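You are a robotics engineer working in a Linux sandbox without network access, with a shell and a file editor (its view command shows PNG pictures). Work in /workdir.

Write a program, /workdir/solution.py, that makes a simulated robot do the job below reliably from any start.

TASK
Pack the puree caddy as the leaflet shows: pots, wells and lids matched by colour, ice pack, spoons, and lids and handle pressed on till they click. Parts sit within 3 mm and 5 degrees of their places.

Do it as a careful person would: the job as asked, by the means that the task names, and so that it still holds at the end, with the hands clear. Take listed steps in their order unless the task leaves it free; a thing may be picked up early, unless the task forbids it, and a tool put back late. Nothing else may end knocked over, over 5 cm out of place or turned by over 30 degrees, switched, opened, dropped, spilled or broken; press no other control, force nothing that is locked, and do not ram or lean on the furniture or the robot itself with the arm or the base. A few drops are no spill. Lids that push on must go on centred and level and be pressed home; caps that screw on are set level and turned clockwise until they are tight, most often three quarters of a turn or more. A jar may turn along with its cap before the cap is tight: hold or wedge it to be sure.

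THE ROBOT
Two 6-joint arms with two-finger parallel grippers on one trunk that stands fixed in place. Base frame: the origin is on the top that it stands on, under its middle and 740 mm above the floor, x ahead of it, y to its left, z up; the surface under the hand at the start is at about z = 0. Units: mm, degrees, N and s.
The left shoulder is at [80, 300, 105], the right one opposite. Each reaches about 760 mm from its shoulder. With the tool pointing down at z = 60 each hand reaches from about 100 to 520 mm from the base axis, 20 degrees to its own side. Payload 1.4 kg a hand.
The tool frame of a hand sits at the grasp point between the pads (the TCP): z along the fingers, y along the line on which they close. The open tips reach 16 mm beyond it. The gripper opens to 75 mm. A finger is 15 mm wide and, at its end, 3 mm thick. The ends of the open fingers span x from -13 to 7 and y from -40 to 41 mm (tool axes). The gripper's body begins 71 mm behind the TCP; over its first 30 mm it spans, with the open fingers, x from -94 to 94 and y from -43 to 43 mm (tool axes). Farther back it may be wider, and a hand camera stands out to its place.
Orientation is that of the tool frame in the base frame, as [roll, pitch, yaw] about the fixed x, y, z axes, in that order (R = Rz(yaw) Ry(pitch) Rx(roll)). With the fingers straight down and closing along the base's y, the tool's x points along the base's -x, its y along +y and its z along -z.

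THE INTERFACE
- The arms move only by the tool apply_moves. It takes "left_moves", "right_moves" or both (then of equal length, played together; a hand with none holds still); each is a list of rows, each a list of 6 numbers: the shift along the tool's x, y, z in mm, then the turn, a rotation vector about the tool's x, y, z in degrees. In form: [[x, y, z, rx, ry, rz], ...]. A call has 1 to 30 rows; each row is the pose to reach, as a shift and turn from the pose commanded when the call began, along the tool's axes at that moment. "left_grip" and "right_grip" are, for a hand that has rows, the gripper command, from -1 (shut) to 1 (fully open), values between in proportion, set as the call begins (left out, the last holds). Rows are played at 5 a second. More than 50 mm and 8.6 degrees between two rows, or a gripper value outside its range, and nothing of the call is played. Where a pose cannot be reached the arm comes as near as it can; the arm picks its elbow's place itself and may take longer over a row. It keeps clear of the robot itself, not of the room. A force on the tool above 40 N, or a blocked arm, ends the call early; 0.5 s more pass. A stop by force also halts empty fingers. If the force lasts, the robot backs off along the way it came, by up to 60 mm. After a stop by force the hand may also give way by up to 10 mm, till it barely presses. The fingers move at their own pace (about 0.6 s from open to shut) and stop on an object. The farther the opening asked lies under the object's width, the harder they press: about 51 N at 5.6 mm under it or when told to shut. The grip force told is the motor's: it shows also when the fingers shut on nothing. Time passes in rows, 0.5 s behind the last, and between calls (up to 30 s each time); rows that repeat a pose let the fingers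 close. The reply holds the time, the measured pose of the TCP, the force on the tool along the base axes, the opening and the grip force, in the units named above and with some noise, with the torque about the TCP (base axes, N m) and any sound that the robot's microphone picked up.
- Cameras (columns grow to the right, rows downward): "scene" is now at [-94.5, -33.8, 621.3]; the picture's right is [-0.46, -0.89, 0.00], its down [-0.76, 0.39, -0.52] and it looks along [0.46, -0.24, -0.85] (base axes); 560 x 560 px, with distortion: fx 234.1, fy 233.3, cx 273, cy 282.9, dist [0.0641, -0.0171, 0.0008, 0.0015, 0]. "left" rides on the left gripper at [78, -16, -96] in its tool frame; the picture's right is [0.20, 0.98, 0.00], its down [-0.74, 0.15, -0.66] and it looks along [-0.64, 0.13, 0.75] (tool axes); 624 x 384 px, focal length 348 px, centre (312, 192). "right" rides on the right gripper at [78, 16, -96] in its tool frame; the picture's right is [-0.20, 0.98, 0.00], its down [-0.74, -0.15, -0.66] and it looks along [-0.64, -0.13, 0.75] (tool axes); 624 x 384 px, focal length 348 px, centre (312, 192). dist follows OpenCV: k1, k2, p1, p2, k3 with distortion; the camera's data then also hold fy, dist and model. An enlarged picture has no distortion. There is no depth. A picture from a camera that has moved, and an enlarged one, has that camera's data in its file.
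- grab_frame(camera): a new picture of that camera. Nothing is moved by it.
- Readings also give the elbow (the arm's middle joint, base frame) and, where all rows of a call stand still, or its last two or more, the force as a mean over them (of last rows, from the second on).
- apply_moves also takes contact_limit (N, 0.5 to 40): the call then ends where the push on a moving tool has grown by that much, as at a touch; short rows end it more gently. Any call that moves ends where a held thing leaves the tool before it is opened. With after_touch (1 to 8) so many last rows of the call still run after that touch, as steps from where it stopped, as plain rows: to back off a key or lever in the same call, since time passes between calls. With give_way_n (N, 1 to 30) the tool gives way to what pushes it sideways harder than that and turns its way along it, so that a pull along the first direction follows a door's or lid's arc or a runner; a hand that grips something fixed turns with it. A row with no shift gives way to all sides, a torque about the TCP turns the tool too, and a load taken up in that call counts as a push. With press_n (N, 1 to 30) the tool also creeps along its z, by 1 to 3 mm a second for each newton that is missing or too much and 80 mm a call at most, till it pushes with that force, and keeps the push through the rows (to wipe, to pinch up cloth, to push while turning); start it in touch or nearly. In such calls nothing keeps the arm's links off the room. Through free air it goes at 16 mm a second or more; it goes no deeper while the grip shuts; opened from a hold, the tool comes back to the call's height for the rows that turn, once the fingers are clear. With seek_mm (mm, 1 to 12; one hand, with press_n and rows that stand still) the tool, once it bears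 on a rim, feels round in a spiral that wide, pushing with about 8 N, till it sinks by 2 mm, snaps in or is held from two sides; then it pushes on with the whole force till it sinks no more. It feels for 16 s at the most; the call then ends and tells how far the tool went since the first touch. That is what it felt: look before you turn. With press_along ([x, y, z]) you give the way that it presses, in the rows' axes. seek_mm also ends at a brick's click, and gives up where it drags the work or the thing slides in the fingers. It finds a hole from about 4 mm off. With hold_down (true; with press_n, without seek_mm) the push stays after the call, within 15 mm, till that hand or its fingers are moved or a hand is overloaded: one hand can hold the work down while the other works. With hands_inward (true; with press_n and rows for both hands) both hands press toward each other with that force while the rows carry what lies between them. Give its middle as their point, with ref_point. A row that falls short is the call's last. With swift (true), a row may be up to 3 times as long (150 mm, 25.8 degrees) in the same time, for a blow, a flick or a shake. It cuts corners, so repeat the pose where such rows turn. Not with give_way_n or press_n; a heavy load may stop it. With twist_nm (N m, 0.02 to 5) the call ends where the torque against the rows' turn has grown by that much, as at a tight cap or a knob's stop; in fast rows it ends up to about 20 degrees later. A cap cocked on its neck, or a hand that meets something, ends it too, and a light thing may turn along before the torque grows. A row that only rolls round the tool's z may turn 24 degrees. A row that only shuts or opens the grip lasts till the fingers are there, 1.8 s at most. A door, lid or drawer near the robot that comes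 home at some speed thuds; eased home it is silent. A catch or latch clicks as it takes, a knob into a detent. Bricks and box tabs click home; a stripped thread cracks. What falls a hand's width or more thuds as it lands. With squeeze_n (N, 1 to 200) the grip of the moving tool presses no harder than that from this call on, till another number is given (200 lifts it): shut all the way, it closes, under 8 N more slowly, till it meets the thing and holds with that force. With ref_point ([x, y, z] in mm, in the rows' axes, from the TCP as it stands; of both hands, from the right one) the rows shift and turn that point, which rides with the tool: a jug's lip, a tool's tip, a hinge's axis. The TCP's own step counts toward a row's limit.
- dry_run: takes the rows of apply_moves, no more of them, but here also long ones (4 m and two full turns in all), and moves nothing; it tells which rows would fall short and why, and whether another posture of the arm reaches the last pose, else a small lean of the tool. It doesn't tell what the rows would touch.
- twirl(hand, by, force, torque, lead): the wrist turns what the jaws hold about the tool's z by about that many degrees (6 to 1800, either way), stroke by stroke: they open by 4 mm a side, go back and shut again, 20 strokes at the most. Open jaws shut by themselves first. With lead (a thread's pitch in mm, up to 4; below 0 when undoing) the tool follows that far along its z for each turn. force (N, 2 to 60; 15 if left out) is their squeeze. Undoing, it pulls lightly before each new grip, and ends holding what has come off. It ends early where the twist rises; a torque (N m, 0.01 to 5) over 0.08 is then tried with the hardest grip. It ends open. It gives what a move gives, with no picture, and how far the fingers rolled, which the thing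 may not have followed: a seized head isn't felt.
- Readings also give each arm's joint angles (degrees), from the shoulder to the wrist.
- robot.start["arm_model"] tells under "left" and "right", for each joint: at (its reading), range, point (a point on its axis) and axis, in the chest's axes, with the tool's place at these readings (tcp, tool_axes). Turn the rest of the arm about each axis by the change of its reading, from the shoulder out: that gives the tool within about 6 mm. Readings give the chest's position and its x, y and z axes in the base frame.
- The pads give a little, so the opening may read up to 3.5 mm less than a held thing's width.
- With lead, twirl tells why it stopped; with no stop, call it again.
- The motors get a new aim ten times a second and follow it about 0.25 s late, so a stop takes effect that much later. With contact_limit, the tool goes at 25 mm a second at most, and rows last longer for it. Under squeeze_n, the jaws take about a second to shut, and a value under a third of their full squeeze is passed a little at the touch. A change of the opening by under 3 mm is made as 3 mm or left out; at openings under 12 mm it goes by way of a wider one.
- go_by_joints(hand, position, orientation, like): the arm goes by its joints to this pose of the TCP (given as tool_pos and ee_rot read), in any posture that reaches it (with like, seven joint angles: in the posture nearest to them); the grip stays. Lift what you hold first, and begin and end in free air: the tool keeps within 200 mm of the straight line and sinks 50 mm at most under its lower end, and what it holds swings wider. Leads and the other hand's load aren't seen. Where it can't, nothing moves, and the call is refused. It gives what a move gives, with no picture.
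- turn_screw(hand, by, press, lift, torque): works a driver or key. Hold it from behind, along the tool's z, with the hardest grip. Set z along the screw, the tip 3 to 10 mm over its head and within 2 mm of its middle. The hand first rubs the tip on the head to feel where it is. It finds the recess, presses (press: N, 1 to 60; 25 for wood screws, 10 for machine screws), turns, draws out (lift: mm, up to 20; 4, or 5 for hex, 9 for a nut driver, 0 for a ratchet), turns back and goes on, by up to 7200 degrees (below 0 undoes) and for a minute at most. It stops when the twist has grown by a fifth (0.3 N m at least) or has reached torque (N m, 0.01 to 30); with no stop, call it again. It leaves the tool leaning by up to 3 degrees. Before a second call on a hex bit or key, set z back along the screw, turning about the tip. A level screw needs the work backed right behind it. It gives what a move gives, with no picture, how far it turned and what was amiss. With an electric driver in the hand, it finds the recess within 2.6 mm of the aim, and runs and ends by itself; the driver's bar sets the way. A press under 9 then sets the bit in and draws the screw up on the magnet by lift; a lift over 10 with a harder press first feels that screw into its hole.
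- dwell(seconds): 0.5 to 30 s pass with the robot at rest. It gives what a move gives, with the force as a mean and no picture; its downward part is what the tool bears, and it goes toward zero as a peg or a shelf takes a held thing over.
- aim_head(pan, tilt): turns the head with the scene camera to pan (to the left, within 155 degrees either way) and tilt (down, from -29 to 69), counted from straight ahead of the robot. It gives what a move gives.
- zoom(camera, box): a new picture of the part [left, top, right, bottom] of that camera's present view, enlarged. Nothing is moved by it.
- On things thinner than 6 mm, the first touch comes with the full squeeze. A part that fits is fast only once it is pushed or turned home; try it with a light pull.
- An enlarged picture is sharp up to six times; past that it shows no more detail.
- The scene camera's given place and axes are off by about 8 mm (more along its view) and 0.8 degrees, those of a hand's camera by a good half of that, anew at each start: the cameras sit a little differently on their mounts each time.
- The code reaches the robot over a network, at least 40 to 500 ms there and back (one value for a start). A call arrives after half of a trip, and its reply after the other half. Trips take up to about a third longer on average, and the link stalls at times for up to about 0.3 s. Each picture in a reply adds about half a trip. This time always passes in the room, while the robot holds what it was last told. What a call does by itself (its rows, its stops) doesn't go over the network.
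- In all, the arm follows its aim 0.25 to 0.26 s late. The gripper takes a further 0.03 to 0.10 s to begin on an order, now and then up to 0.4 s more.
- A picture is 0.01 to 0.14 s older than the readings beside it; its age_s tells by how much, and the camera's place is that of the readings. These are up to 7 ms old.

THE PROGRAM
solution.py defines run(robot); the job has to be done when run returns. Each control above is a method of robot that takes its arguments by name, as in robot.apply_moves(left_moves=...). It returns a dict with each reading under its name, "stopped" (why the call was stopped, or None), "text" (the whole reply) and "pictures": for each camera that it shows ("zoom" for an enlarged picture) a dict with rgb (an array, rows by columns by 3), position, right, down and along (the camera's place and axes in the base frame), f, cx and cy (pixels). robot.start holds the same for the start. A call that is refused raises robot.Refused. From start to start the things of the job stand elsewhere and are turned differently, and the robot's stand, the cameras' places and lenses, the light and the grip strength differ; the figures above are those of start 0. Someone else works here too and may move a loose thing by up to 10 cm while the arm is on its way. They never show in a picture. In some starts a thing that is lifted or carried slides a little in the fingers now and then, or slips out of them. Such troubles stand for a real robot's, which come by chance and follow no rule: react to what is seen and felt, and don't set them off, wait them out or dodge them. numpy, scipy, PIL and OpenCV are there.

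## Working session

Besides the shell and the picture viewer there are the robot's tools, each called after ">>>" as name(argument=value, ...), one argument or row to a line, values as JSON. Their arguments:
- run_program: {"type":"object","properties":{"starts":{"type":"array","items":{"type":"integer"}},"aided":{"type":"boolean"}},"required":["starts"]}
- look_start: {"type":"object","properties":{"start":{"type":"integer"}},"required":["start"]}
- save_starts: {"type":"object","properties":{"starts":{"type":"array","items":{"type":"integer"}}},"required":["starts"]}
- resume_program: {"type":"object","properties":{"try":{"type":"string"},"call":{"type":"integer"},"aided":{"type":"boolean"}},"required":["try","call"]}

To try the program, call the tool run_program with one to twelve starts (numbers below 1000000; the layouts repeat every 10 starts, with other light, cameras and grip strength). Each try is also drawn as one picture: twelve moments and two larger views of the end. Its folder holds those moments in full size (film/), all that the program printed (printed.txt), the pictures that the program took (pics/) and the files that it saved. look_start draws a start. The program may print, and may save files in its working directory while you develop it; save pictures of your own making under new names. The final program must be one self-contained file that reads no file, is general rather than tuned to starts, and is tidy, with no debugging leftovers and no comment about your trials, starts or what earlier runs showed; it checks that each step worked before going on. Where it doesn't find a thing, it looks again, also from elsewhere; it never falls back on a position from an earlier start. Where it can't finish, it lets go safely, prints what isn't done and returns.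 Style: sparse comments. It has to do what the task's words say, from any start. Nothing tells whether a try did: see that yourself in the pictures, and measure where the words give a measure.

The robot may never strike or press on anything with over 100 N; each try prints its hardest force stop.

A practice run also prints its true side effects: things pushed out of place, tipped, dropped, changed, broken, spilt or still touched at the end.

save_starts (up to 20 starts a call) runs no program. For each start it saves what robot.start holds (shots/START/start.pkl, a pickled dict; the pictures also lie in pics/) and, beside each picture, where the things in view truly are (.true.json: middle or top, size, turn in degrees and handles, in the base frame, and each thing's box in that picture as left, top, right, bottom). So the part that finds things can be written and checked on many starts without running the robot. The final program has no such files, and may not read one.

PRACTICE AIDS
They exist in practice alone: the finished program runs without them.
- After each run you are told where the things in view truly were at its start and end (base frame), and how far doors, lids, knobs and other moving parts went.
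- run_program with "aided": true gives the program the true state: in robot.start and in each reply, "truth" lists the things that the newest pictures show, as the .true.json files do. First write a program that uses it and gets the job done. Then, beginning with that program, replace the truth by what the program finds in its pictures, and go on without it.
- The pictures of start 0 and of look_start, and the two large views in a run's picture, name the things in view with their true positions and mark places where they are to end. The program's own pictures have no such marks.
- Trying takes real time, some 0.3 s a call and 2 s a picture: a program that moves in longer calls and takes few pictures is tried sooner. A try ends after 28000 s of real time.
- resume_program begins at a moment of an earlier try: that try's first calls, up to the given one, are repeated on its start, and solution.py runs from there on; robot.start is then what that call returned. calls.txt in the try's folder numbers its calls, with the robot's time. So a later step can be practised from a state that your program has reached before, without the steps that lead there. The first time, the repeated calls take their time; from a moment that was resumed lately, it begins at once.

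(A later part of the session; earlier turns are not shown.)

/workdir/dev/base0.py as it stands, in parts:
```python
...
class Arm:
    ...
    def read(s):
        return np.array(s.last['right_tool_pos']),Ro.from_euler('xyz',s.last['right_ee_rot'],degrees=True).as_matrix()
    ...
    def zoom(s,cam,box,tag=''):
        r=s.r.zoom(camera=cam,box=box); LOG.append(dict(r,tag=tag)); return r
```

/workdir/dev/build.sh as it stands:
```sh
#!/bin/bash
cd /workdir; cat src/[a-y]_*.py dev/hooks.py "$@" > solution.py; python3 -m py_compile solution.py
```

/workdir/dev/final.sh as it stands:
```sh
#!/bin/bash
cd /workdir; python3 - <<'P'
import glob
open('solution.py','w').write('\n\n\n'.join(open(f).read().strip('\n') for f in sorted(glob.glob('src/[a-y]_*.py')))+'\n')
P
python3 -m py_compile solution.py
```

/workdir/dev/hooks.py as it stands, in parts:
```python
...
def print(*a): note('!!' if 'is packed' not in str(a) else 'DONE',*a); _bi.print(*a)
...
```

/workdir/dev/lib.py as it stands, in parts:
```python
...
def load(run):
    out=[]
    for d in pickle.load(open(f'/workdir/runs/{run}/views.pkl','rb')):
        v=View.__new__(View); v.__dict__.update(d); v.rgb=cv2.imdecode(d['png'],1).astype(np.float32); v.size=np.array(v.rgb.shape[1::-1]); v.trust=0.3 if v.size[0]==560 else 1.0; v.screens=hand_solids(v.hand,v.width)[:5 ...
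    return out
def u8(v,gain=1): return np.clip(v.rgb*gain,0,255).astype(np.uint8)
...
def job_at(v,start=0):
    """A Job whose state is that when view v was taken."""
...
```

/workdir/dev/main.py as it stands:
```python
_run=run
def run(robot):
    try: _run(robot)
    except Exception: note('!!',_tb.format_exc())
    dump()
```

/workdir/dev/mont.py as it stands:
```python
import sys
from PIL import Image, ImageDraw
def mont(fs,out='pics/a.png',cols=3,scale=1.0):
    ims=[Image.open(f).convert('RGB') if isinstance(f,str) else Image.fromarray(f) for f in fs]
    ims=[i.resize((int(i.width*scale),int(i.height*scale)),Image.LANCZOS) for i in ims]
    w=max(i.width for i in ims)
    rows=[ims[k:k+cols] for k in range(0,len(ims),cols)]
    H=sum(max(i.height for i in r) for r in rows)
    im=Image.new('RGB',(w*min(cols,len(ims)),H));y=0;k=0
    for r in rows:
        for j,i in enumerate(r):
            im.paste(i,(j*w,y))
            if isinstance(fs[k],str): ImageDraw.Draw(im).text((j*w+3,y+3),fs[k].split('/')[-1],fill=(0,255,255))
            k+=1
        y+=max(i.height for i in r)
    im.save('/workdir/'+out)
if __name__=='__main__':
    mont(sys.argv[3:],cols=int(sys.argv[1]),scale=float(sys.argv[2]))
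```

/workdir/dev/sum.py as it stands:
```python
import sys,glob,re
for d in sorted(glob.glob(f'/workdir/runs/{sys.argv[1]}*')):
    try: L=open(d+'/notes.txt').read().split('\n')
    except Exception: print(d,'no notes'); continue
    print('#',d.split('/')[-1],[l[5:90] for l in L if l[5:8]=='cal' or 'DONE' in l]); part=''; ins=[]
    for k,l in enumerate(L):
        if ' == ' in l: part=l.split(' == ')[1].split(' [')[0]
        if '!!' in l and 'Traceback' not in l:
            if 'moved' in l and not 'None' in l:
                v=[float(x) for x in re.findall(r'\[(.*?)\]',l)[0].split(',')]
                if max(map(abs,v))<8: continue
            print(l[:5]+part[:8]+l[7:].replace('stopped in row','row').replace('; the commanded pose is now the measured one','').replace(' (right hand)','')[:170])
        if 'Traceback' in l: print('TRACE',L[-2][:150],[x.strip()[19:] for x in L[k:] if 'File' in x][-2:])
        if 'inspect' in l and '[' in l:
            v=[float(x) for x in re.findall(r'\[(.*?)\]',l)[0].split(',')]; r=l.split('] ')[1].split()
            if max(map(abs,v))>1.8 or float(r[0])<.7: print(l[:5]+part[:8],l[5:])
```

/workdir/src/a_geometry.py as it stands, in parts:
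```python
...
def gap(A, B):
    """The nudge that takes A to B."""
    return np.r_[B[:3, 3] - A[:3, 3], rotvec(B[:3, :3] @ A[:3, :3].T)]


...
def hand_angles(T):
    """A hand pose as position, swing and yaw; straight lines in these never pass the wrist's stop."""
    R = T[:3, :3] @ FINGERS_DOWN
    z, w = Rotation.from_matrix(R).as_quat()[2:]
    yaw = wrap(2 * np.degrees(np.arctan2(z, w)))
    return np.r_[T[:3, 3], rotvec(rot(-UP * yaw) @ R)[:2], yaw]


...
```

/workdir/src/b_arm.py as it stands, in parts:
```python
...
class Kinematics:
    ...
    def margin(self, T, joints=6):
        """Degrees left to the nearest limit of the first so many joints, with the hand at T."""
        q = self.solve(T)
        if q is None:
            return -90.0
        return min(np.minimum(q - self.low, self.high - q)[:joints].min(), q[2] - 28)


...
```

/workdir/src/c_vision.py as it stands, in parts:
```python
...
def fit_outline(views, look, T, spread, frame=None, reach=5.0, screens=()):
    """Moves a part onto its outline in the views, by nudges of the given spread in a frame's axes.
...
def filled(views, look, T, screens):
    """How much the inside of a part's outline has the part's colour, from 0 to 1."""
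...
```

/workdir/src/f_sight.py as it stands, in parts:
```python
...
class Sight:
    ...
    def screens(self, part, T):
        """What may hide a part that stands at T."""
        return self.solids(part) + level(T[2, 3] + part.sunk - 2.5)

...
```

View /workdir/dev/m506.png

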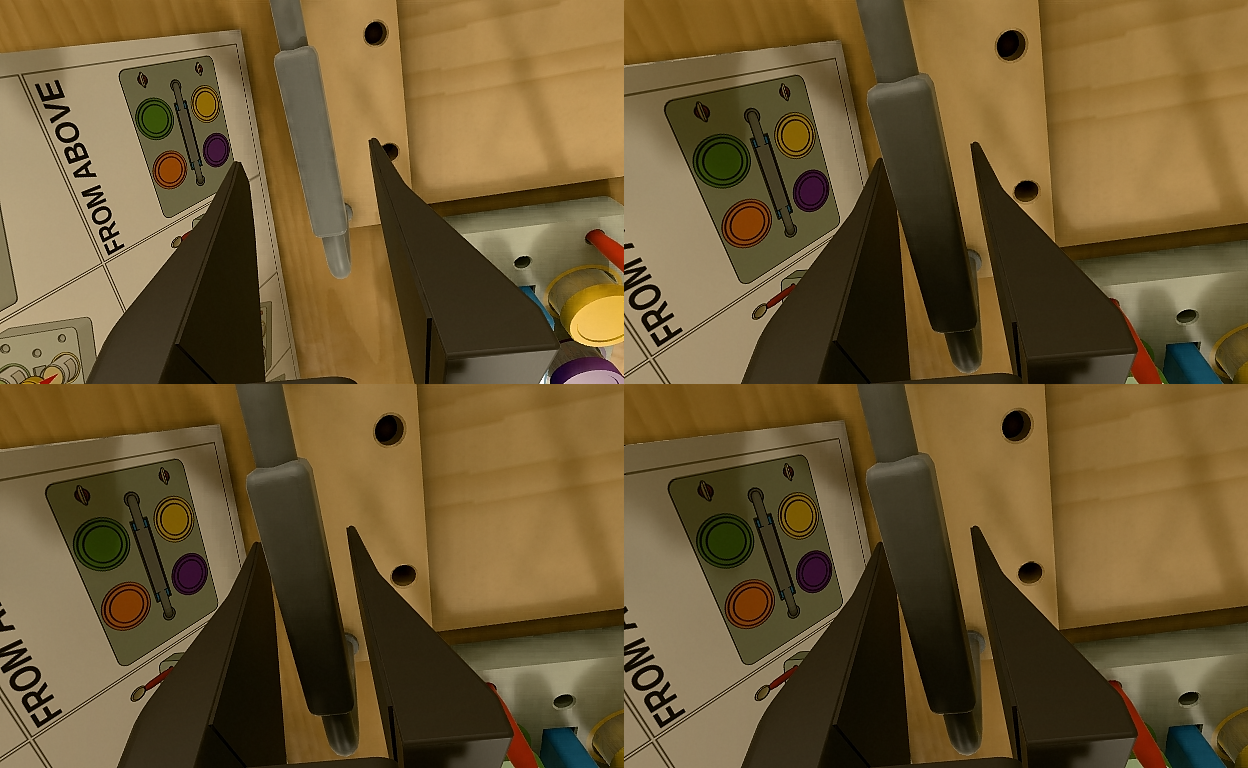

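```bash
cd /workdir/dev; cat > t_close.py <<'E'
from lib import *
import collections
res=collections.defaultdict(list)
for d in sorted(glob.glob('/workdir/runs/03[78]_*')):
    run=d.split('/')[-1]; vs=load(run); st=int(run.split('start')[1])
    for i,v in enumerate(vs):
        if v.tag=='pick' and v.carried is None and v.size[0]!=560:
            j=job_at(v,st); p=j.P[v.part]
            if p.pose is None: continue
            sc=j.sight.screens(p,p.pose)
            T,share,length=fit_outline([v],p.look,p.pose,[6,6,.7,0,0,4*(len(p.turns)>1)],screens=sc)
            res[type(p).__name__].append((share,length,filled([v],p.look,p.pose,sc),norm(gap(T,p.pose)[:3]),st))
for k,r in res.items():
    r=np.array(r); print(k,len(r)); print(r[np.argsort(r[:,0])[:7]])
E
python3 t_close.py; cd ..; dev/build.sh dev/main.py
```

```text
Pot 78
[[  0.57  68.     0.61   1.02 301.  ]
 [  0.69  74.     0.52   1.54 401.  ]
 [  0.69  76.     0.57   1.63 406.  ]
 [  0.7   78.     0.57   1.96 308.  ]
 [  0.7   84.     0.7    1.26 409.  ]
 [  0.7   86.     0.72   1.45 406.  ]
 [  0.71  82.     0.64   1.2  304.  ]]
Lid 74
[[  0.     0.     0.     0.   308.  ]
 [  0.87 142.     0.8    1.11 400.  ]
 [  0.89 150.     0.85   0.37 402.  ]
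 [  0.91 154.     0.96   0.99 309.  ]
 [  0.93 158.     0.99   0.77 401.  ]
 [  0.93 158.     0.99   1.24 408.  ]
 [  0.94 158.     0.99   0.9  301.  ]]
IcePack 19
[[  0.19  18.     1.     4.2  304.  ]
 [  0.5   70.     0.82   0.74 402.  ]
 [  0.56  76.     0.9    2.28 403.  ]
 [  0.57  80.     0.89   2.18 404.  ]
 [  0.59  82.     0.82   1.61 409.  ]
 [  0.64  90.     0.93   1.33 405.  ]
 [  0.64  90.     0.97   0.62 301.  ]]
Spoon 36
[[  0.87  82.     0.92   1.38 404.  ]
 [  0.88  88.     0.96   1.81 308.  ]
 [  0.89  66.     0.91   0.9  309.  ]
 [  0.89  84.     0.95   1.46 400.  ]
 [  0.89  84.     0.96   1.2  407.  ]
 [  0.9   88.     0.87   3.06 301.  ]
 [  0.9   90.     0.94   2.1  408.  ]]
Handle 19
[[  0.41  80.     0.35   0.48 302.  ]
 [  0.44  82.     0.37   0.79 302.  ]
 [  0.46  84.     0.5    1.26 404.  ]
 [  0.46  80.     0.47   1.3  300.  ]
 [  0.46  84.     0.37   1.04 400.  ]
 [  0.46  86.     0.49   0.37 417.  ]
 [  0.47  88.     0.37   0.5  301.  ]]
```

>>> run_program(
  starts=[508,502,506],
)

```text
start 508: the program ran to its end; ended at 591 s after 536 calls; force stops 0; side effects: none; picture: runs/041_start508/film.png
truly, at the start (base frame, mm): puree caddy middle [288.0, -237.0, 15.0], turned -95.0 degrees; carrot puree pot middle [331.0, 65.0, 39.0], turned -121.0 degrees; pea puree pot middle [237.0, -22.0, 39.0], turned -101.0 degrees; plum puree pot middle [321.0, -31.0, 39.0], turned -81.0 degrees; banana puree pot middle [246.0, 73.0, 39.0], turned -61.0 degrees; ice pack middle [426.0, 7.0, 35.0], turned -96.0 degrees; feeding spoon middle [395.0, -440.0, 71.0], turned -90.0 degrees; feeding spoon middle [395.0, -520.0, 71.0], turned -90.0 degrees; orange pot lid middle [240.0, -528.0, 15.0], turned -90.0 degrees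; green pot lid middle [325.0, -432.0, 15.0], turned -90.0 degrees; purple pot lid middle [240.0, -432.0, 15.0], turned -90.0 degrees; yellow pot lid middle [325.0, -528.0, 15.0], turned -90.0 degrees; caddy handle middle [437.0, -480.0, 70.0], turned -90.0 degrees; right caddy parts board middle [325.0, -480.0, 17.0], turned -90.0 degrees; small laundry bin middle [305.0, -735.0, 38.0], turned -90.0 degrees; orange t-shirt middle [317.0, -742.0, 33.0], its own corners (two of the hem, then the upper outer ends) [[262.0, -773.0, 6.0], [273.0, -707.0, 6.0], [298.0, -658.0, 8.0], [345.0, -766.0, 5.0]], the middle of its top edge [317.0, -680.0, 31.0], 21% lying open
truly, at the end (base frame, mm): puree caddy middle [288.0, -237.0, 15.0], turned -95.0 degrees; carrot puree pot middle [341.0, -201.0, 31.0], turned -95.0 degrees; pea puree pot middle [335.0, -284.0, 31.0], turned -95.0 degrees; plum puree pot middle [241.0, -191.0, 31.0], turned -96.0 degrees; banana puree pot middle [235.0, -275.0, 31.0], turned -94.0 degrees; ice pack middle [288.0, -237.0, 37.0], turned -95.0 degrees; feeding spoon middle [227.0, -332.0, 66.0], turned -94.0 degrees; feeding spoon middle [331.0, -342.0, 66.0], turned -95.0 degrees; orange pot lid middle [341.0, -201.0, 55.0], turned -71.0 degrees; green pot lid middle [335.0, -284.0, 55.0], turned -71.0 degrees; purple pot lid middle [241.0, -191.0, 55.0], turned -50.0 degrees; yellow pot lid middle [235.0, -275.0, 55.0], turned -109.0 degrees; caddy handle middle [288.0, -237.0, 67.0], turned -95.0 degrees; right caddy parts board middle [325.0, -480.0, 17.0], turned -90.0 degrees; small laundry bin middle [305.0, -735.0, 38.0], turned -90.0 degrees; orange t-shirt middle [317.0, -742.0, 33.0], its own corners (two of the hem, then the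 upper outer ends) [[262.0, -773.0, 6.0], [273.0, -707.0, 6.0], [298.0, -658.0, 8.0], [345.0, -766.0, 5.0]], the middle of its top edge [317.0, -680.0, 31.0], 21% lying open
The caddy is packed.

start 502: the program ran to its end; ended at 770 s after 530 calls; force stops 0; side effects: none; picture: runs/041_start502/film.png
truly, at the start (base frame, mm): puree caddy middle [288.0, -231.0, 15.0], turned -93.0 degrees; carrot puree pot middle [324.0, 58.0, 39.0], turned -115.0 degrees; pea puree pot middle [239.0, -38.0, 39.0], turned -95.0 degrees; plum puree pot middle [324.0, -38.0, 39.0], turned -75.0 degrees; banana puree pot middle [239.0, 58.0, 39.0], turned -55.0 degrees; ice pack middle [424.0, 10.0, 35.0], turned -90.0 degrees; feeding spoon middle [399.0, -448.0, 71.0], turned -95.0 degrees; feeding spoon middle [392.0, -528.0, 71.0], turned -95.0 degrees; orange pot lid middle [237.0, -522.0, 15.0], turned -95.0 degrees; green pot lid middle [330.0, -434.0, 15.0], turned -95.0 degrees; purple pot lid middle [245.0, -427.0, 15.0], turned -95.0 degrees; yellow pot lid middle [321.0, -530.0, 15.0], turned -95.0 degrees; caddy handle middle [437.0, -492.0, 70.0], turned -95.0 degrees; right caddy parts board middle [326.0, -482.0, 17.0], turned -95.0 degrees; small laundry bin middle [305.0, -735.0, 38.0], turned -90.0 degrees; orange t-shirt middle [317.0, -742.0, 33.0], its own corners (two of the hem, then the upper outer ends) [[262.0, -773.0, 6.0], [273.0, -707.0, 6.0], [298.0, -658.0, 8.0], [345.0, -766.0, 5.0]], the middle of its top edge [317.0, -680.0, 31.0], 21% lying open
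truly, at the end (base frame, mm): puree caddy middle [288.0, -231.0, 15.0], turned -93.0 degrees; carrot puree pot middle [339.0, -191.0, 31.0], turned -92.0 degrees; pea puree pot middle [337.0, -275.0, 31.0], turned -94.0 degrees; plum puree pot middle [240.0, -188.0, 31.0], turned -94.0 degrees; banana puree pot middle [236.0, -271.0, 31.0], turned -93.0 degrees; ice pack middle [288.0, -232.0, 37.0], turned -93.0 degrees; feeding spoon middle [230.0, -329.0, 66.0], turned -93.0 degrees; feeding spoon middle [334.0, -334.0, 66.0], turned -94.0 degrees; orange pot lid middle [339.0, -191.0, 55.0], turned -55.0 degrees; green pot lid middle [337.0, -275.0, 55.0], turned -55.0 degrees; purple pot lid middle [240.0, -188.0, 55.0], turned -15.0 degrees; yellow pot lid middle [236.0, -271.0, 55.0], turned -35.0 degrees; caddy handle middle [288.0, -231.0, 67.0], turned -93.0 degrees; right caddy parts board middle [326.0, -482.0, 17.0], turned -95.0 degrees; small laundry bin middle [305.0, -735.0, 38.0], turned -90.0 degrees; orange t-shirt middle [317.0, -742.0, 33.0], its own corners (two of the hem, then the upper outer ends) [[262.0, -773.0, 6.0], [273.0, -707.0, 6.0], [298.0, -658.0, 8.0], [345.0, -766.0, 5.0]], the middle of its top edge [317.0, -680.0, 31.0], 21% lying open
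The caddy is packed.

start 506: the program ran to its end; ended at 675 s after 587 calls; force stops 1, the hardest at 41 N; side effects: none; picture: runs/041_start506/film.png
truly, at the start (base frame, mm): puree caddy middle [293.0, -243.0, 15.0], turned -90.0 degrees; carrot puree pot middle [338.0, 72.0, 39.0], turned -119.0 degrees; pea puree pot middle [247.0, -18.0, 39.0], turned -99.0 degrees; plum puree pot middle [332.0, -24.0, 39.0], turned -79.0 degrees; banana puree pot middle [254.0, 78.0, 39.0], turned -59.0 degrees; ice pack middle [435.0, 17.0, 35.0], turned -94.0 degrees; feeding spoon middle [393.0, -440.0, 71.0], turned -89.0 degrees; feeding spoon middle [394.0, -520.0, 71.0], turned -89.0 degrees; orange pot lid middle [239.0, -529.0, 15.0], turned -89.0 degrees; green pot lid middle [323.0, -432.0, 15.0], turned -89.0 degrees; purple pot lid middle [238.0, -433.0, 15.0], turned -89.0 degrees; yellow pot lid middle [324.0, -528.0, 15.0], turned -89.0 degrees; caddy handle middle [435.0, -479.0, 70.0], turned -89.0 degrees; right caddy parts board middle [323.0, -480.0, 17.0], turned -89.0 degrees; small laundry bin middle [305.0, -735.0, 38.0], turned -90.0 degrees; orange t-shirt middle [317.0, -742.0, 33.0], its own corners (two of the hem, then the upper outer ends) [[262.0, -773.0, 6.0], [273.0, -707.0, 6.0], [298.0, -658.0, 8.0], [345.0, -766.0, 5.0]], the middle of its top edge [317.0, -680.0, 31.0], 21% lying open
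truly, at the end (base frame, mm): puree caddy middle [293.0, -243.0, 15.0], turned -90.0 degrees; carrot puree pot middle [341.0, -200.0, 31.0], turned -89.0 degrees; pea puree pot middle [343.0, -285.0, 31.0], turned -89.0 degrees; plum puree pot middle [242.0, -201.0, 31.0], turned -90.0 degrees; banana puree pot middle [242.0, -285.0, 31.0], turned -89.0 degrees; ice pack middle [292.0, -242.0, 37.0], turned -90.0 degrees; feeding spoon middle [241.0, -343.0, 66.0], turned -89.0 degrees; feeding spoon middle [345.0, -342.0, 66.0], turned -90.0 degrees; orange pot lid middle [341.0, -200.0, 55.0], turned -69.0 degrees; green pot lid middle [343.0, -285.0, 55.0], turned -69.0 degrees; purple pot lid middle [242.0, -201.0, 55.0], turned -8.0 degrees; yellow pot lid middle [242.0, -285.0, 55.0], turned -109.0 degrees; caddy handle middle [293.0, -243.0, 67.0], turned -90.0 degrees; right caddy parts board middle [324.0, -481.0, 17.0], turned -89.0 degrees; small laundry bin middle [305.0, -735.0, 38.0], turned -90.0 degrees; orange t-shirt middle [317.0, -742.0, 33.0], its own corners (two of the hem, then the upper outer ends) [[262.0, -773.0, 6.0], [273.0, -707.0, 6.0], [298.0, -658.0, 8.0], [345.0, -766.0, 5.0]], the middle of its top edge [317.0, -680.0, 31.0], 21% lying open
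The caddy is packed.
```

```bash
cd /workdir; python3 dev/sum.py 041 | grep -v measure_held | cut -c1-220; cd dev; sed -i 's/03\[78\]_\*/041_*/' t_close.py; python3 t_close.py | tail -4; cd ..; grep -a -B8 -A8 "STOP" runs/041_start506/notes.txt | cut -c1-220; grep -a -A12 "== near spoon" runs/041_start508/notes.txt | cut -c1-200;  ls runs/040_start508/pics | grep png | tail -32 | tr '\n' ' '
```

```text
# 041_start502 ['cal [277.6,-235.2,30.] -93.46 16 [0.7,-6.3]', 'DONE The caddy is packed.']
 388 green li   inspect [2.2,0.8,-0.2,0.1,-0.3,0.] 0.91 202.00
# 041_start506 ['cal [299.2,-241.7,30.] -89.64 16 [-16.2,-3.7]', 'DONE The caddy is packed.']
 459 ice pack STOP row 2: the force on the tool passed its limit at 41 N (the readings are from after the [295.,-244.4,102.4] [-0.3,0.4,-2.4] 18.60
 532 far spoo lower False [-3.4,-0.4,23.7,-0.2,0.3,0.3] [1.5,-0.3,18.4]
# 041_start508 ['cal [306.9,-239.5,30.] -94.83 16 [18.1,2.7]', 'DONE The caddy is packed.']
 343 purple l body [247.6,-281.3,67.5,0.,-25.,35.2]
Handle 3
[[  0.41  82.     0.31   0.45 506.  ]
 [  0.5   92.     0.38   0.88 508.  ]
 [  0.58 112.     0.6    0.37 502.  ]]
 405   caddy_views [-0.,0.,0.,0.8,0.,0.7,0.1,0.1,-0.1]
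 405   measure_held [-0.8,0.3,-0.1,0.1,-0.,-0.]
 418   lower True [0.7,-0.2,0.5,-0.,-0.3,0.] [-1.7,0.4,11.2]
 421    heard: snap F [-4.2,2.2,16.3]
 426   caddy_views [0.1,-0.,0.,1.,0.1,0.1,0.1,-0.1,-0.]
 426   inspect [0.5,-0.2,-0.2,0.1,-0.3,0.] 0.90 208.00
 428 == ice pack [440.1,18.,3.2] -93.73 yaw 86 lean 25 twist 0
 448   measure_held [0.3,0.2,0.1,2.6,0.6,-0.8]
 459 !! STOP stopped in row 2 (right hand): the force on the tool passed its limit at 41 N (the readings are from after the [295.,-244.4,102.4] [-0.3,0.4,-2.4] 18.60
 459   caddy_views [-0.,0.,0.,0.8,1.,-0.5,0.1,-0.5,-0.2]
 459 !!measure_held [-0.2,0.4,1.5,-2.6,3.1,1.2]
 477   lower True [-1.,0.3,0.,0.,0.2,-0.2] [2.3,0.1,6.2]
 482   caddy_views [0.,0.,0.,0.4,0.8,0.3,0.1,-0.2,0.2]
 482   inspect [-0.7,0.8,0.4,-0.,0.,0.2] 0.97 238.00
 484 == far spoon [401.4,-519.,11.2] -89.61 yaw -89 lean 20 twist 0
 510   measure_held [2.2,1.2,0.1,-0.1,0.,0.]
 517   caddy_views [-0.,-0.,-0.,0.,0.3,0.1,0.2,0.2,0.1]
 484 == near spoon [414.8,-443.1,11.3] -89.88 yaw -89 lean 20 twist 0
 501   measure_held [0.2,-0.2,0.4,1.,0.1,-0.3]
 507   caddy_views [-0.,0.,-0.,-0.1,0.2,-0.1,0.2,0.3,0.2]
 507   measure_held [1.4,-0.1,-0.9,0.5,-0.2,-0.1]
 525   lower True [-0.3,-0.4,0.3,0.,0.1,-0.] [1.8,0.6,7.1]
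 530   caddy_views [0.,-0.,0.,-0.,0.3,0.1,0.1,0.1,0.]
 530   inspect [-0.6,-0.2,0.7,-0.5,0.,-0.1] 0.94 146.00
 532 == handle [456.5,-482.8,11.2] -90.30 yaw 89 lean -15 twist 0
 558   measure_held [0.8,0.9,0.1,0.6,-1.3,0.]
 566   caddy_views [-0.,-0.,-0.,-0.3,0.6,0.2,0.,-0.3,-0.]
 566   measure_held [-1.7,-0.3,-0.6,0.6,1.5,0.3]
 577   lower True [0.1,-0.7,-0.1,-0.1,-0.,0.2] [2.9,2.9,10.6]
 580    heard: snap F [3.2,6.2,16.1]
440_zoom.png 449_right.png 450_zoom.png 466_right.png 467_zoom.png 472_right.png 473_zoom.png 480_zoom.png 490_zoom.png 491_zoom.png 495_right.png 496_zoom.png 512_right.png 513_zoom.png 517_right.png 518_zoom.png 524_zoom.png 533_zoom.png 534_zoom.png 540_right.png 541_zoom.png 564_right.png 565_zoom.png 569_right.png 570_zoom.png 575_zoom.png 585_zoom.png 586_zoom.png 590_right.png 591_zoom.png 610_right.png 611_zoom.png 
```

```bash
cd /workdir/dev; cat > t_stop.py <<'E'
from lib import *
G=pickle.load(open('/workdir/runs/041_start506/gaps.pkl','rb'))
for t,who,g,F,w in G:
    if 446<t<466: print(t,who,g,F,w)
vs=load('041_start506')
for i,v in enumerate(vs):
    if 440<v.t<470:
        j=job_at(v,6); print(i,v.tag,v.t,v.size,hand_angles(v.hand),v.q,j.arm.kin.margin(v.hand))
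print(j.arm.kin.low,j.arm.kin.high)
k=[i for i,v in enumerate(vs) if 458<v.t<460]
mont([u8(vs[i]) for i in k],cols=2)
E
python3 t_stop.py; cd ..; python3 - <<'E'
import cv2,numpy as np
d='runs/040_start508/pics/'
ims=[cv2.imread(d+n+'.png') for n in ('533_zoom','534_zoom','540_right','541_zoom')]
ims=[cv2.resize(i,(int(i.shape[1]*384/i.shape[0]),384)) for i in ims]
cv2.imwrite('dev/m508.png',np.vstack([np.hstack(ims[:2]),np.hstack(ims[2:])]))
E
```

```text
446.8 steer [ 1.32 -0.44 -0.2  -0.34 -0.01 -0.21] [-6.2 -4.4 -3.1] 18.6
448.2 pick [ 1.32 -0.54 -1.6  -0.44  0.09 -0.27] [-8.4 -5.4 -3.6] 18.6
458.4 move [  8.05   0.45 -11.36  -0.26  -0.86   0.93] [ 2.5 -3.2 38.2] 18.6
459.4 steer [0. 0. 0. 0. 0. 0.] [-0.3  0.4 -2.4] 18.6
462.6 steer [ 5.45  2.53 -1.7   0.97 -1.17  0.59] [-1.9  0.3 -3. ] 18.6
463.6 steer [ 4.94  3.61 -1.51  1.12 -1.22  0.7 ] [ 1.8 -0.6  0.2] 18.6
464.7 steer [ 5.47  3.14 -1.22  1.03 -1.18  0.6 ] [ 2.6  1.2 -0.9] 18.6
465.7 steer [ 5.13  3.63 -1.92  0.87 -1.24  0.48] [0.7 1.2 0.6] 18.6
108 pick 441.8 [624 384] [437.94  13.46  53.49   0.06 -25.24  86.12] [ 36.7  42.   62.9  59.5  70.6 -45.9] 28.48911923914018
109 pick 448.2 [624 384] [440.6   15.25  81.8   -0.4  -25.22  86.21] [ 36.7  42.8  55.1  66.2  71.  -46. ] 21.85777338358237
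110 pick 448.2 [560 560] [440.6   15.25  81.8   -0.4  -25.22  86.21] [ 36.7  42.8  55.1  66.2  71.  -46. ] 21.85777338358237
111 caddy_views 459.4 [624 384] [ 295.04 -244.39  102.43    2.56  -26.34   89.73] [  4.8  -5.2 114.3  73.6  63.5 -84.5] 14.514983231356439
112 track_caddy 459.4 [560 560] [ 295.04 -244.39  102.43    2.56  -26.34   89.73] [  4.8  -5.2 114.3  73.6  63.5 -84.5] 14.514983231356439
[-148.  -88.    2.  -88.    2. -118.] [173. 118. 175.  88. 178. 118.]
```

View /workdir/pics/a.png

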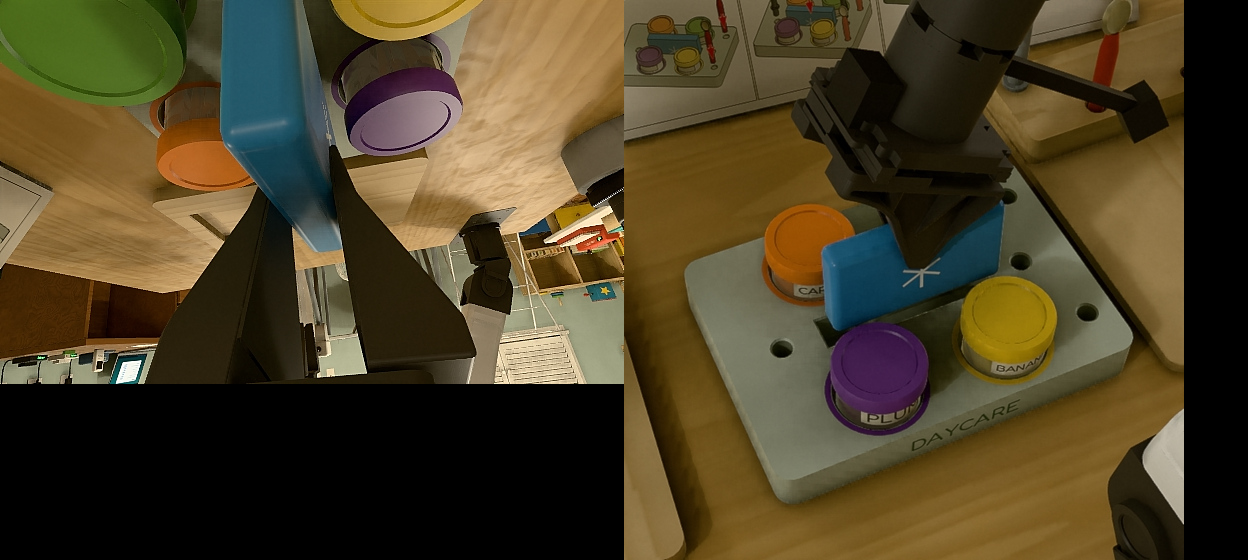

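View /workdir/dev/m508.png

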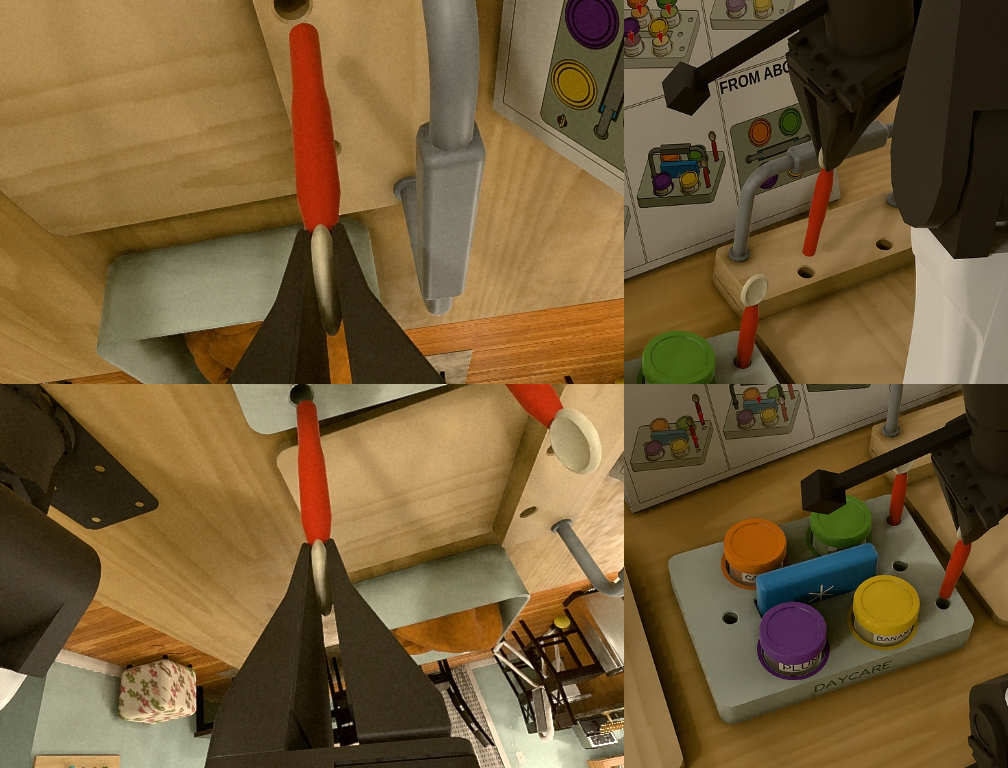

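```bash
cd /workdir; cat > solution.py <<'E'
def run(robot):
    print(robot.start["text"][:900])
    robot.zoom(camera="scene", box=[190,200,380,390])
    robot.grab_frame(camera="right")
E
```

```text
(no output)
```

>>> resume_program(
  try="040_start508",
  call=489,
)

```text
start 508: the program ran to its end; ended at 549 s after 2 calls; force stops 2, the hardest at 46 N; side effects: caddy spoon1 is still touched; picture: runs/042_start508/film.png
truly, at the start (base frame, mm): puree caddy middle [288.0, -237.0, 15.0], turned -95.0 degrees; carrot puree pot middle [331.0, 65.0, 39.0], turned -121.0 degrees; pea puree pot middle [237.0, -22.0, 39.0], turned -101.0 degrees; plum puree pot middle [321.0, -31.0, 39.0], turned -81.0 degrees; banana puree pot middle [246.0, 73.0, 39.0], turned -61.0 degrees; ice pack middle [426.0, 7.0, 35.0], turned -96.0 degrees; feeding spoon middle [395.0, -440.0, 71.0], turned -90.0 degrees; feeding spoon middle [395.0, -520.0, 71.0], turned -90.0 degrees; orange pot lid middle [240.0, -528.0, 15.0], turned -90.0 degrees; green pot lid middle [325.0, -432.0, 15.0], turned -90.0 degrees; purple pot lid middle [240.0, -432.0, 15.0], turned -90.0 degrees; yellow pot lid middle [325.0, -528.0, 15.0], turned -90.0 degrees; caddy handle middle [437.0, -480.0, 70.0], turned -90.0 degrees; right caddy parts board middle [325.0, -480.0, 17.0], turned -90.0 degrees; small laundry bin middle [305.0, -735.0, 38.0], turned -90.0 degrees; orange t-shirt middle [317.0, -742.0, 33.0], its own corners (two of the hem, then the upper outer ends) [[262.0, -773.0, 6.0], [273.0, -707.0, 6.0], [298.0, -658.0, 8.0], [345.0, -766.0, 5.0]], the middle of its top edge [317.0, -680.0, 31.0], 21% lying open
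truly, at the end (base frame, mm): puree caddy middle [289.0, -237.0, 15.0], turned -95.0 degrees; carrot puree pot middle [341.0, -201.0, 31.0], turned -95.0 degrees; pea puree pot middle [335.0, -284.0, 31.0], turned -96.0 degrees; plum puree pot middle [243.0, -191.0, 31.0], turned -94.0 degrees; banana puree pot middle [234.0, -275.0, 31.0], turned -93.0 degrees; ice pack middle [289.0, -237.0, 37.0], turned -95.0 degrees; feeding spoon middle [220.0, -332.0, 102.0], turned -96.0 degrees; feeding spoon middle [331.0, -342.0, 66.0], turned -94.0 degrees; orange pot lid middle [341.0, -201.0, 55.0], turned -31.0 degrees; green pot lid middle [335.0, -284.0, 55.0], turned -50.0 degrees; purple pot lid middle [243.0, -191.0, 55.0], turned -8.0 degrees; yellow pot lid middle [234.0, -275.0, 55.0], turned -107.0 degrees; caddy handle middle [437.0, -480.0, 70.0], turned -90.0 degrees; right caddy parts board middle [325.0, -480.0, 17.0], turned -90.0 degrees; left caddy parts board middle [326.0, 17.0, 7.0], turned -96.0 degrees; puree caddy leaflet middle [576.0, -329.0, 133.0], turned -88.0 degrees
time_s: 548.4
left_tool_pos: [399.8, 297.2, 113.5]
left_ee_rot: [-179.6, 0.5, -179.6]
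left_wrist_force: [-0.3, -0.4, -1.0]
left_torque: [0.01, -0.03, -0.04]
left_width: 74.9
left_grasp_force: 0.0
left_joint angles: [0.2, 24.5, 0.0, 77.2, 77.7, 89.6, 0.6]
left_elbow: [189.0, 300.0, 345.0]
right_tool_pos: [217.3, -328.2, 144.7]
right_ee_rot: [179.6, 20.4, 84.4]
right_wrist_force: [0.0, 0.2, 1.1]
right_torque: [0.0, -0.02, 0.01]
right_width: 6.5
right_grasp_force: 56.6
right_joint angles: [-4.1, -24.6, 0.0, 118.1, 86.7, 110.4, 91.5]
right_elbow: [-30.1, -294.0, 344.8]
right joints allow a turn about the tool's z of: [10.0, -200.0]
chest position: [0.1, 0.1, 105.4]
chest axes: [[1.0, 0.0, 0.0], [0.0, 1.0, 0.0], [0.0, 0.0, 1.0]]
head pan, tilt: [-24.6, 55.1]
stops so far: 2, the hardest at 46 N
```

```bash
cd /workdir; sed -n 396,408p runs/040_start508/calls.txt; cat > solution.py <<'E'
def run(robot):
    print([l for l in robot.start["text"].split("\n") if not l.startswith("left")][:14], robot.start["stopped"])
    robot.zoom(camera="scene", box=[190,200,380,390])
    robot.grab_frame(camera="right")
E
```

```text
396 439.4 s apply_moves
397 439.4 s zoom
398 439.5 s zoom
399 449.4 s apply_moves
400 450.8 s apply_moves
401 452.7 s apply_moves
402 454.1 s apply_moves
403 455.3 s apply_moves
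404 456.3 s apply_moves
405 457.3 s apply_moves
406 457.4 s grab_frame
407 457.5 s zoom
408 460.3 s apply_moves
```

>>> resume_program(
  try="040_start508",
  call=399,
)

```text
start 508: the program ran to its end; ended at 450 s after 2 calls; force stops 1, the hardest at 46 N; side effects: caddy ice is still touched; picture: runs/043_start508/film.png
truly, at the start (base frame, mm): puree caddy middle [288.0, -237.0, 15.0], turned -95.0 degrees; carrot puree pot middle [331.0, 65.0, 39.0], turned -121.0 degrees; pea puree pot middle [237.0, -22.0, 39.0], turned -101.0 degrees; plum puree pot middle [321.0, -31.0, 39.0], turned -81.0 degrees; banana puree pot middle [246.0, 73.0, 39.0], turned -61.0 degrees; ice pack middle [426.0, 7.0, 35.0], turned -96.0 degrees; feeding spoon middle [395.0, -440.0, 71.0], turned -90.0 degrees; feeding spoon middle [395.0, -520.0, 71.0], turned -90.0 degrees; orange pot lid middle [240.0, -528.0, 15.0], turned -90.0 degrees; green pot lid middle [325.0, -432.0, 15.0], turned -90.0 degrees; purple pot lid middle [240.0, -432.0, 15.0], turned -90.0 degrees; yellow pot lid middle [325.0, -528.0, 15.0], turned -90.0 degrees; caddy handle middle [437.0, -480.0, 70.0], turned -90.0 degrees; right caddy parts board middle [325.0, -480.0, 17.0], turned -90.0 degrees; small laundry bin middle [305.0, -735.0, 38.0], turned -90.0 degrees; orange t-shirt middle [317.0, -742.0, 33.0], its own corners (two of the hem, then the upper outer ends) [[262.0, -773.0, 6.0], [273.0, -707.0, 6.0], [298.0, -658.0, 8.0], [345.0, -766.0, 5.0]], the middle of its top edge [317.0, -680.0, 31.0], 21% lying open
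truly, at the end (base frame, mm): puree caddy middle [289.0, -237.0, 15.0], turned -95.0 degrees; carrot puree pot middle [341.0, -201.0, 31.0], turned -95.0 degrees; pea puree pot middle [335.0, -284.0, 31.0], turned -96.0 degrees; plum puree pot middle [244.0, -192.0, 33.0], turned -96.0 degrees; banana puree pot middle [236.0, -275.0, 33.0], turned -93.0 degrees; ice pack middle [278.0, -241.0, 91.0], turned -96.0 degrees; feeding spoon middle [395.0, -440.0, 71.0], turned -90.0 degrees; feeding spoon middle [395.0, -520.0, 71.0], turned -90.0 degrees; orange pot lid middle [341.0, -201.0, 55.0], turned -31.0 degrees; green pot lid middle [335.0, -284.0, 55.0], turned -50.0 degrees; purple pot lid middle [246.0, -192.0, 57.0], turned -11.0 degrees; yellow pot lid middle [238.0, -275.0, 57.0], turned -107.0 degrees; caddy handle middle [437.0, -480.0, 70.0], turned -90.0 degrees; right caddy parts board middle [325.0, -480.0, 17.0], turned -90.0 degrees; left caddy parts board middle [326.0, 17.0, 7.0], turned -96.0 degrees; puree caddy leaflet middle [576.0, -329.0, 133.0], turned -88.0 degrees
['time_s: 449.4', 'right_tool_pos: [276.4, -244.6, 107.7]', 'right_ee_rot: [171.2, 23.6, -100.7]', 'right_wrist_force: [-1.6, -1.0, 8.0]', 'right_torque: [0.08, -0.1, -0.03]', 'right_width: 18.6', 'right_grasp_force: 54.9', 'right_joint angles: [6.2, -6.8, 0.0, 114.5, 74.3, 64.9, -75.4]', 'right_elbow: [48.9, -301.0, 366.8]', "right joints allow a turn about the tool's z of: [210.0, -40.0]", 'chest position: [0.1, 0.1, 105.4]', 'chest axes: [[1.0, 0.0, 0.0001], [0.0, 1.0, -0.0001], [-0.0001, 0.0001, 1.0]]', 'head pan, tilt: [-24.6, 55.1]', 'stops so far: 1, the hardest at 46 N'] stopped in row 17 (right hand): the force on the tool passed its limit at 46 N (the readings are from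 after the stop); the commanded pose is now the measured one
```

```bash
cd /workdir; dev/final.sh; md5sum solution.py; d=$(ls -d runs/04* | tail -1); ls $d/pics | tail -4; python3 dev/mont.py 2 1.0 $(ls $d/pics/*.png | tail -2)
```

```text
2a8e692e6bf78c57e1432cf7599932b0  solution.py
443_zoom.json
443_zoom.png
444_right.json
444_right.png
```

View /workdir/pics/a.png

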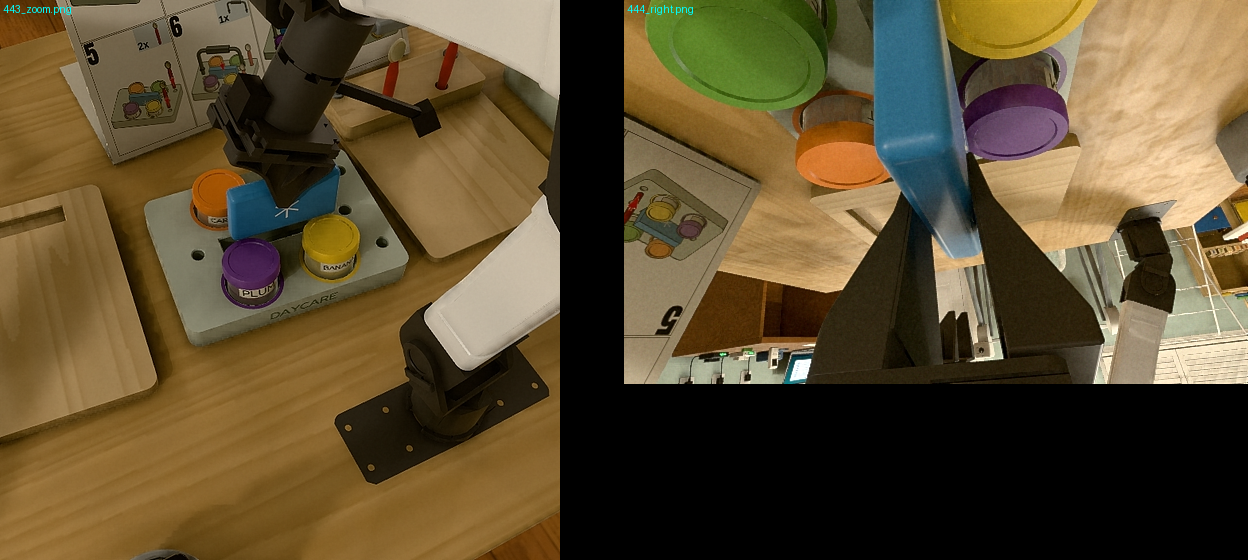

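```bash
cd /workdir/dev; cat > t_ice.py <<'E'
from lib import *
for d in sorted(glob.glob('/workdir/runs/03[78]_*')+glob.glob('/workdir/runs/041_*')):
    L=open(d+'/notes.txt').read().split('\n'); G=pickle.load(open(d+'/gaps.pkl','rb'))
    k=[i for i,l in enumerate(L) if '== ice pack' in l]
    if not k: continue
    k=k[-1]; mh=[l for l in L[k:] if 'measure_held' in l][:2]; t0=int(mh[0][:4])
    g=[x for x in G if x[0]>t0+1 and x[1]=='move'][0]
    print(d[-3:],L[k].split('] ')[1][7:],*[m.split('held ')[1] for m in mh],g[2][:3].round(1),g[3])
# the largest forces at the end of any move, per kind of part
import collections
worst=collections.defaultdict(list)
for d in sorted(glob.glob('/workdir/runs/03[78]_*')+glob.glob('/workdir/runs/041_*')):
    L=[(int(l[:4]),l.split('== ')[1].split(' [')[0]) for l in open(d+'/notes.txt').read().split('\n') if ' == ' in l]
    for t,who,g,F,w in pickle.load(open(d+'/gaps.pkl','rb')):
        p=[n for s,n in L if s<=t]
        if who=='move' and p: worst[p[-1].split()[-1]].append((round(float(norm(F)),1),d[-3:],t,w))
for k,v in worst.items(): print(k,sorted(v)[::-1][:5])
E
python3 t_ice.py
```

```text
300 yaw 92 lean 25 twist 0 [1.,-0.,-0.9,1.8,0.9,-0.3] [1.1,0.,-0.3,-2.2,-0.9,0.6] [ 1.3  3.1 -0.8] [ 0.  -0.1  0.8]
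301 yaw 92 lean 25 twist 0 [-1.2,0.2,-4.6,0.1,-0.8,-0.8] [1.4,-1.5,2.2,-1.3,1.1,1.1] [ 2.   2.9 -1.1] [0.5 0.4 0.2]
302 yaw 90 lean 25 twist 0 [-0.7,1.2,-1.6,1.4,0.6,-0.3] [0.8,0.1,0.4,-1.7,-0.2,0.3] [ 1.8  2.8 -0.7] [0.8 0.3 0.6]
304 yaw 90 lean 25 twist 0 [-4.8,-0.4,-9.2,0.9,0.5,-0.4] [-0.4,0.6,-0.1,-1.1,4.3,-0.6] [ 3.   0.3 -1.3] [-0.7 -0.3  1.3]
306 yaw 84 lean 30 twist 0 [0.5,-1.2,-1.5,1.8,0.8,-0.1] [1.4,0.,-0.5,-2.3,-0.8,1.] [0.9 4.1 1.6] [0.4 0.4 0.3]
308 yaw 83 lean 25 twist 0 [1.5,-0.6,-0.4,-0.5,-0.4,0.1] [0.2,-0.4,-0.8,0.1,0.3,0.1] [3.8 1.5 1.6] [2.9 0.4 0.4]
309 yaw 89 lean 25 twist 0 [1.5,1.2,-0.5,2.2,1.,-0.2] [0.3,-0.1,0.2,-1.9,-0.1,0.6] [ 1.5  3.  -1.5] [ 0.4 -0.8  1.1]
400 yaw 92 lean 25 twist 0 [1.1,-1.,-0.8,0.7,0.7,0.1] [0.7,0.4,0.1,-1.2,-0.4,0.1] [-0.5  1.5 -1. ] [ 1.7 -0.2  0.1]
401 yaw 92 lean 25 twist 0 [-0.9,-0.5,-0.2,1.3,0.5,-0.2] [1.9,0.3,-0.6,-1.6,-0.5,0.3] [ 2.5  2.5 -0.8] [1.  0.8 0.5]
402 yaw 89 lean 30 twist 0 [0.7,-1.3,-1.4,0.3,0.3,-0.] [2.9,0.1,2.6,-0.5,-1.4,0.2] [3.2 1.6 2. ] [0.7 0.1 0.1]
403 yaw 95 lean 30 twist 0 [-6.8,-1.3,2.,1.1,1.8,0.3] [0.5,1.1,1.,-0.9,-1.8,-1.4] [ 1.8  1.8 -0.3] [0.3 0.2 0. ]
404 yaw 96 lean 30 twist 0 [1.4,0.3,-0.4,1.8,0.5,0.1] [0.2,1.,0.7,-2.,-1.,0.] [2.6 1.9 1.5] [ 2.  -0.4  0.1]
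405 yaw 92 lean 25 twist 0 [-0.7,0.6,-5.,0.5,-0.,0.3] [3.3,-0.5,7.7,-0.7,-1.5,-0.3] [1.  2.7 1.6] [-0.9 -0.6  0.1]
406 yaw 84 lean 25 twist 0 [0.6,-0.8,-1.3,1.7,-0.,1.2] [0.4,1.2,-0.1,-2.1,-5.3,-1.6] [ 3.1  0.4 -1.6] [ 0.6 -0.5  1.6]
407 yaw 88 lean 25 twist 0 [0.5,2.2,-2.4,1.5,0.,-0.5] [0.4,-0.5,4.,-1.6,0.,0.4] [ 1.7  1.1 -1.1] [0.3 0.3 1. ]
408 yaw 82 lean 25 twist 0 [1.,-1.2,-0.8,-0.4,0.2,0.4] [0.,-0.5,-0.,-0.3,-0.2,0.2] [0.5 3.4 0.9] [ 0.8  0.5 -0.7]
409 yaw 90 lean 30 twist 0 [1.,-1.2,-2.2,1.7,0.9,0.5] [0.7,-0.8,2.8,-0.8,0.8,0.9] [1.  1.7 2. ] [ 1.2 -0.7 -0.2]
417 yaw 89 lean 25 twist 0 [1.6,0.7,-1.3,1.8,0.8,-0.1] [-0.4,0.3,0.4,-2.,-0.5,0.1] [ 2.   2.3 -0.4] [-0.4  0.7  0.4]
502 yaw 89 lean 25 twist 0 [-0.5,-0.4,-2.,0.4,2.,1.4] [1.2,1.3,1.1,-0.7,-1.9,-1.4] [2.2 2.4 0.5] [0.2 0.3 1.1]
506 yaw 86 lean 25 twist 0 [0.3,0.2,0.1,2.6,0.6,-0.8] [-0.2,0.4,1.5,-2.6,3.1,1.2] [  8.    0.5 -11.4] [ 2.5 -3.2 38.2]
508 yaw 83 lean 25 twist 0 [-0.2,-0.1,-0.8,1.4,0.6,-0.] [0.5,-0.,0.2,-1.7,-0.5,0.1] [4.1 2.8 0.3] [ 1.8  0.3 -0.8]
pot [(9.9, '304', 63.4, 63.9), (9.4, '402', 68.0, 74.9), (9.2, '506', 60.5, 74.9), (9.1, '300', 69.7, 75.0), (9.0, '306', 61.9, 75.0)]
lid [(5.6, '301', 604.6, 74.6), (5.5, '406', 291.9, 54.9), (5.3, '409', 254.7, 54.3), (5.3, '408', 323.6, 54.5), (5.2, '508', 248.6, 54.7)]
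pack [(38.4, '506', 458.4, 18.6), (8.3, '309', 396.1, 49.0), (8.2, '417', 434.2, 48.6), (8.0, '406', 449.1, 33.1), (8.0, '406', 447.3, 49.0)]
spoon [(7.8, '301', 787.4, 36.5), (7.0, '404', 519.8, 36.6), (6.9, '300', 523.4, 36.6), (6.8, '408', 660.1, 37.3), (6.7, '502', 567.6, 36.5)]
handle [(9.1, '301', 964.3, 17.2), (7.2, '409', 576.5, 48.4), (7.1, '302', 682.0, 32.2), (7.0, '508', 541.0, 47.5), (6.9, '401', 543.5, 47.9)]
```

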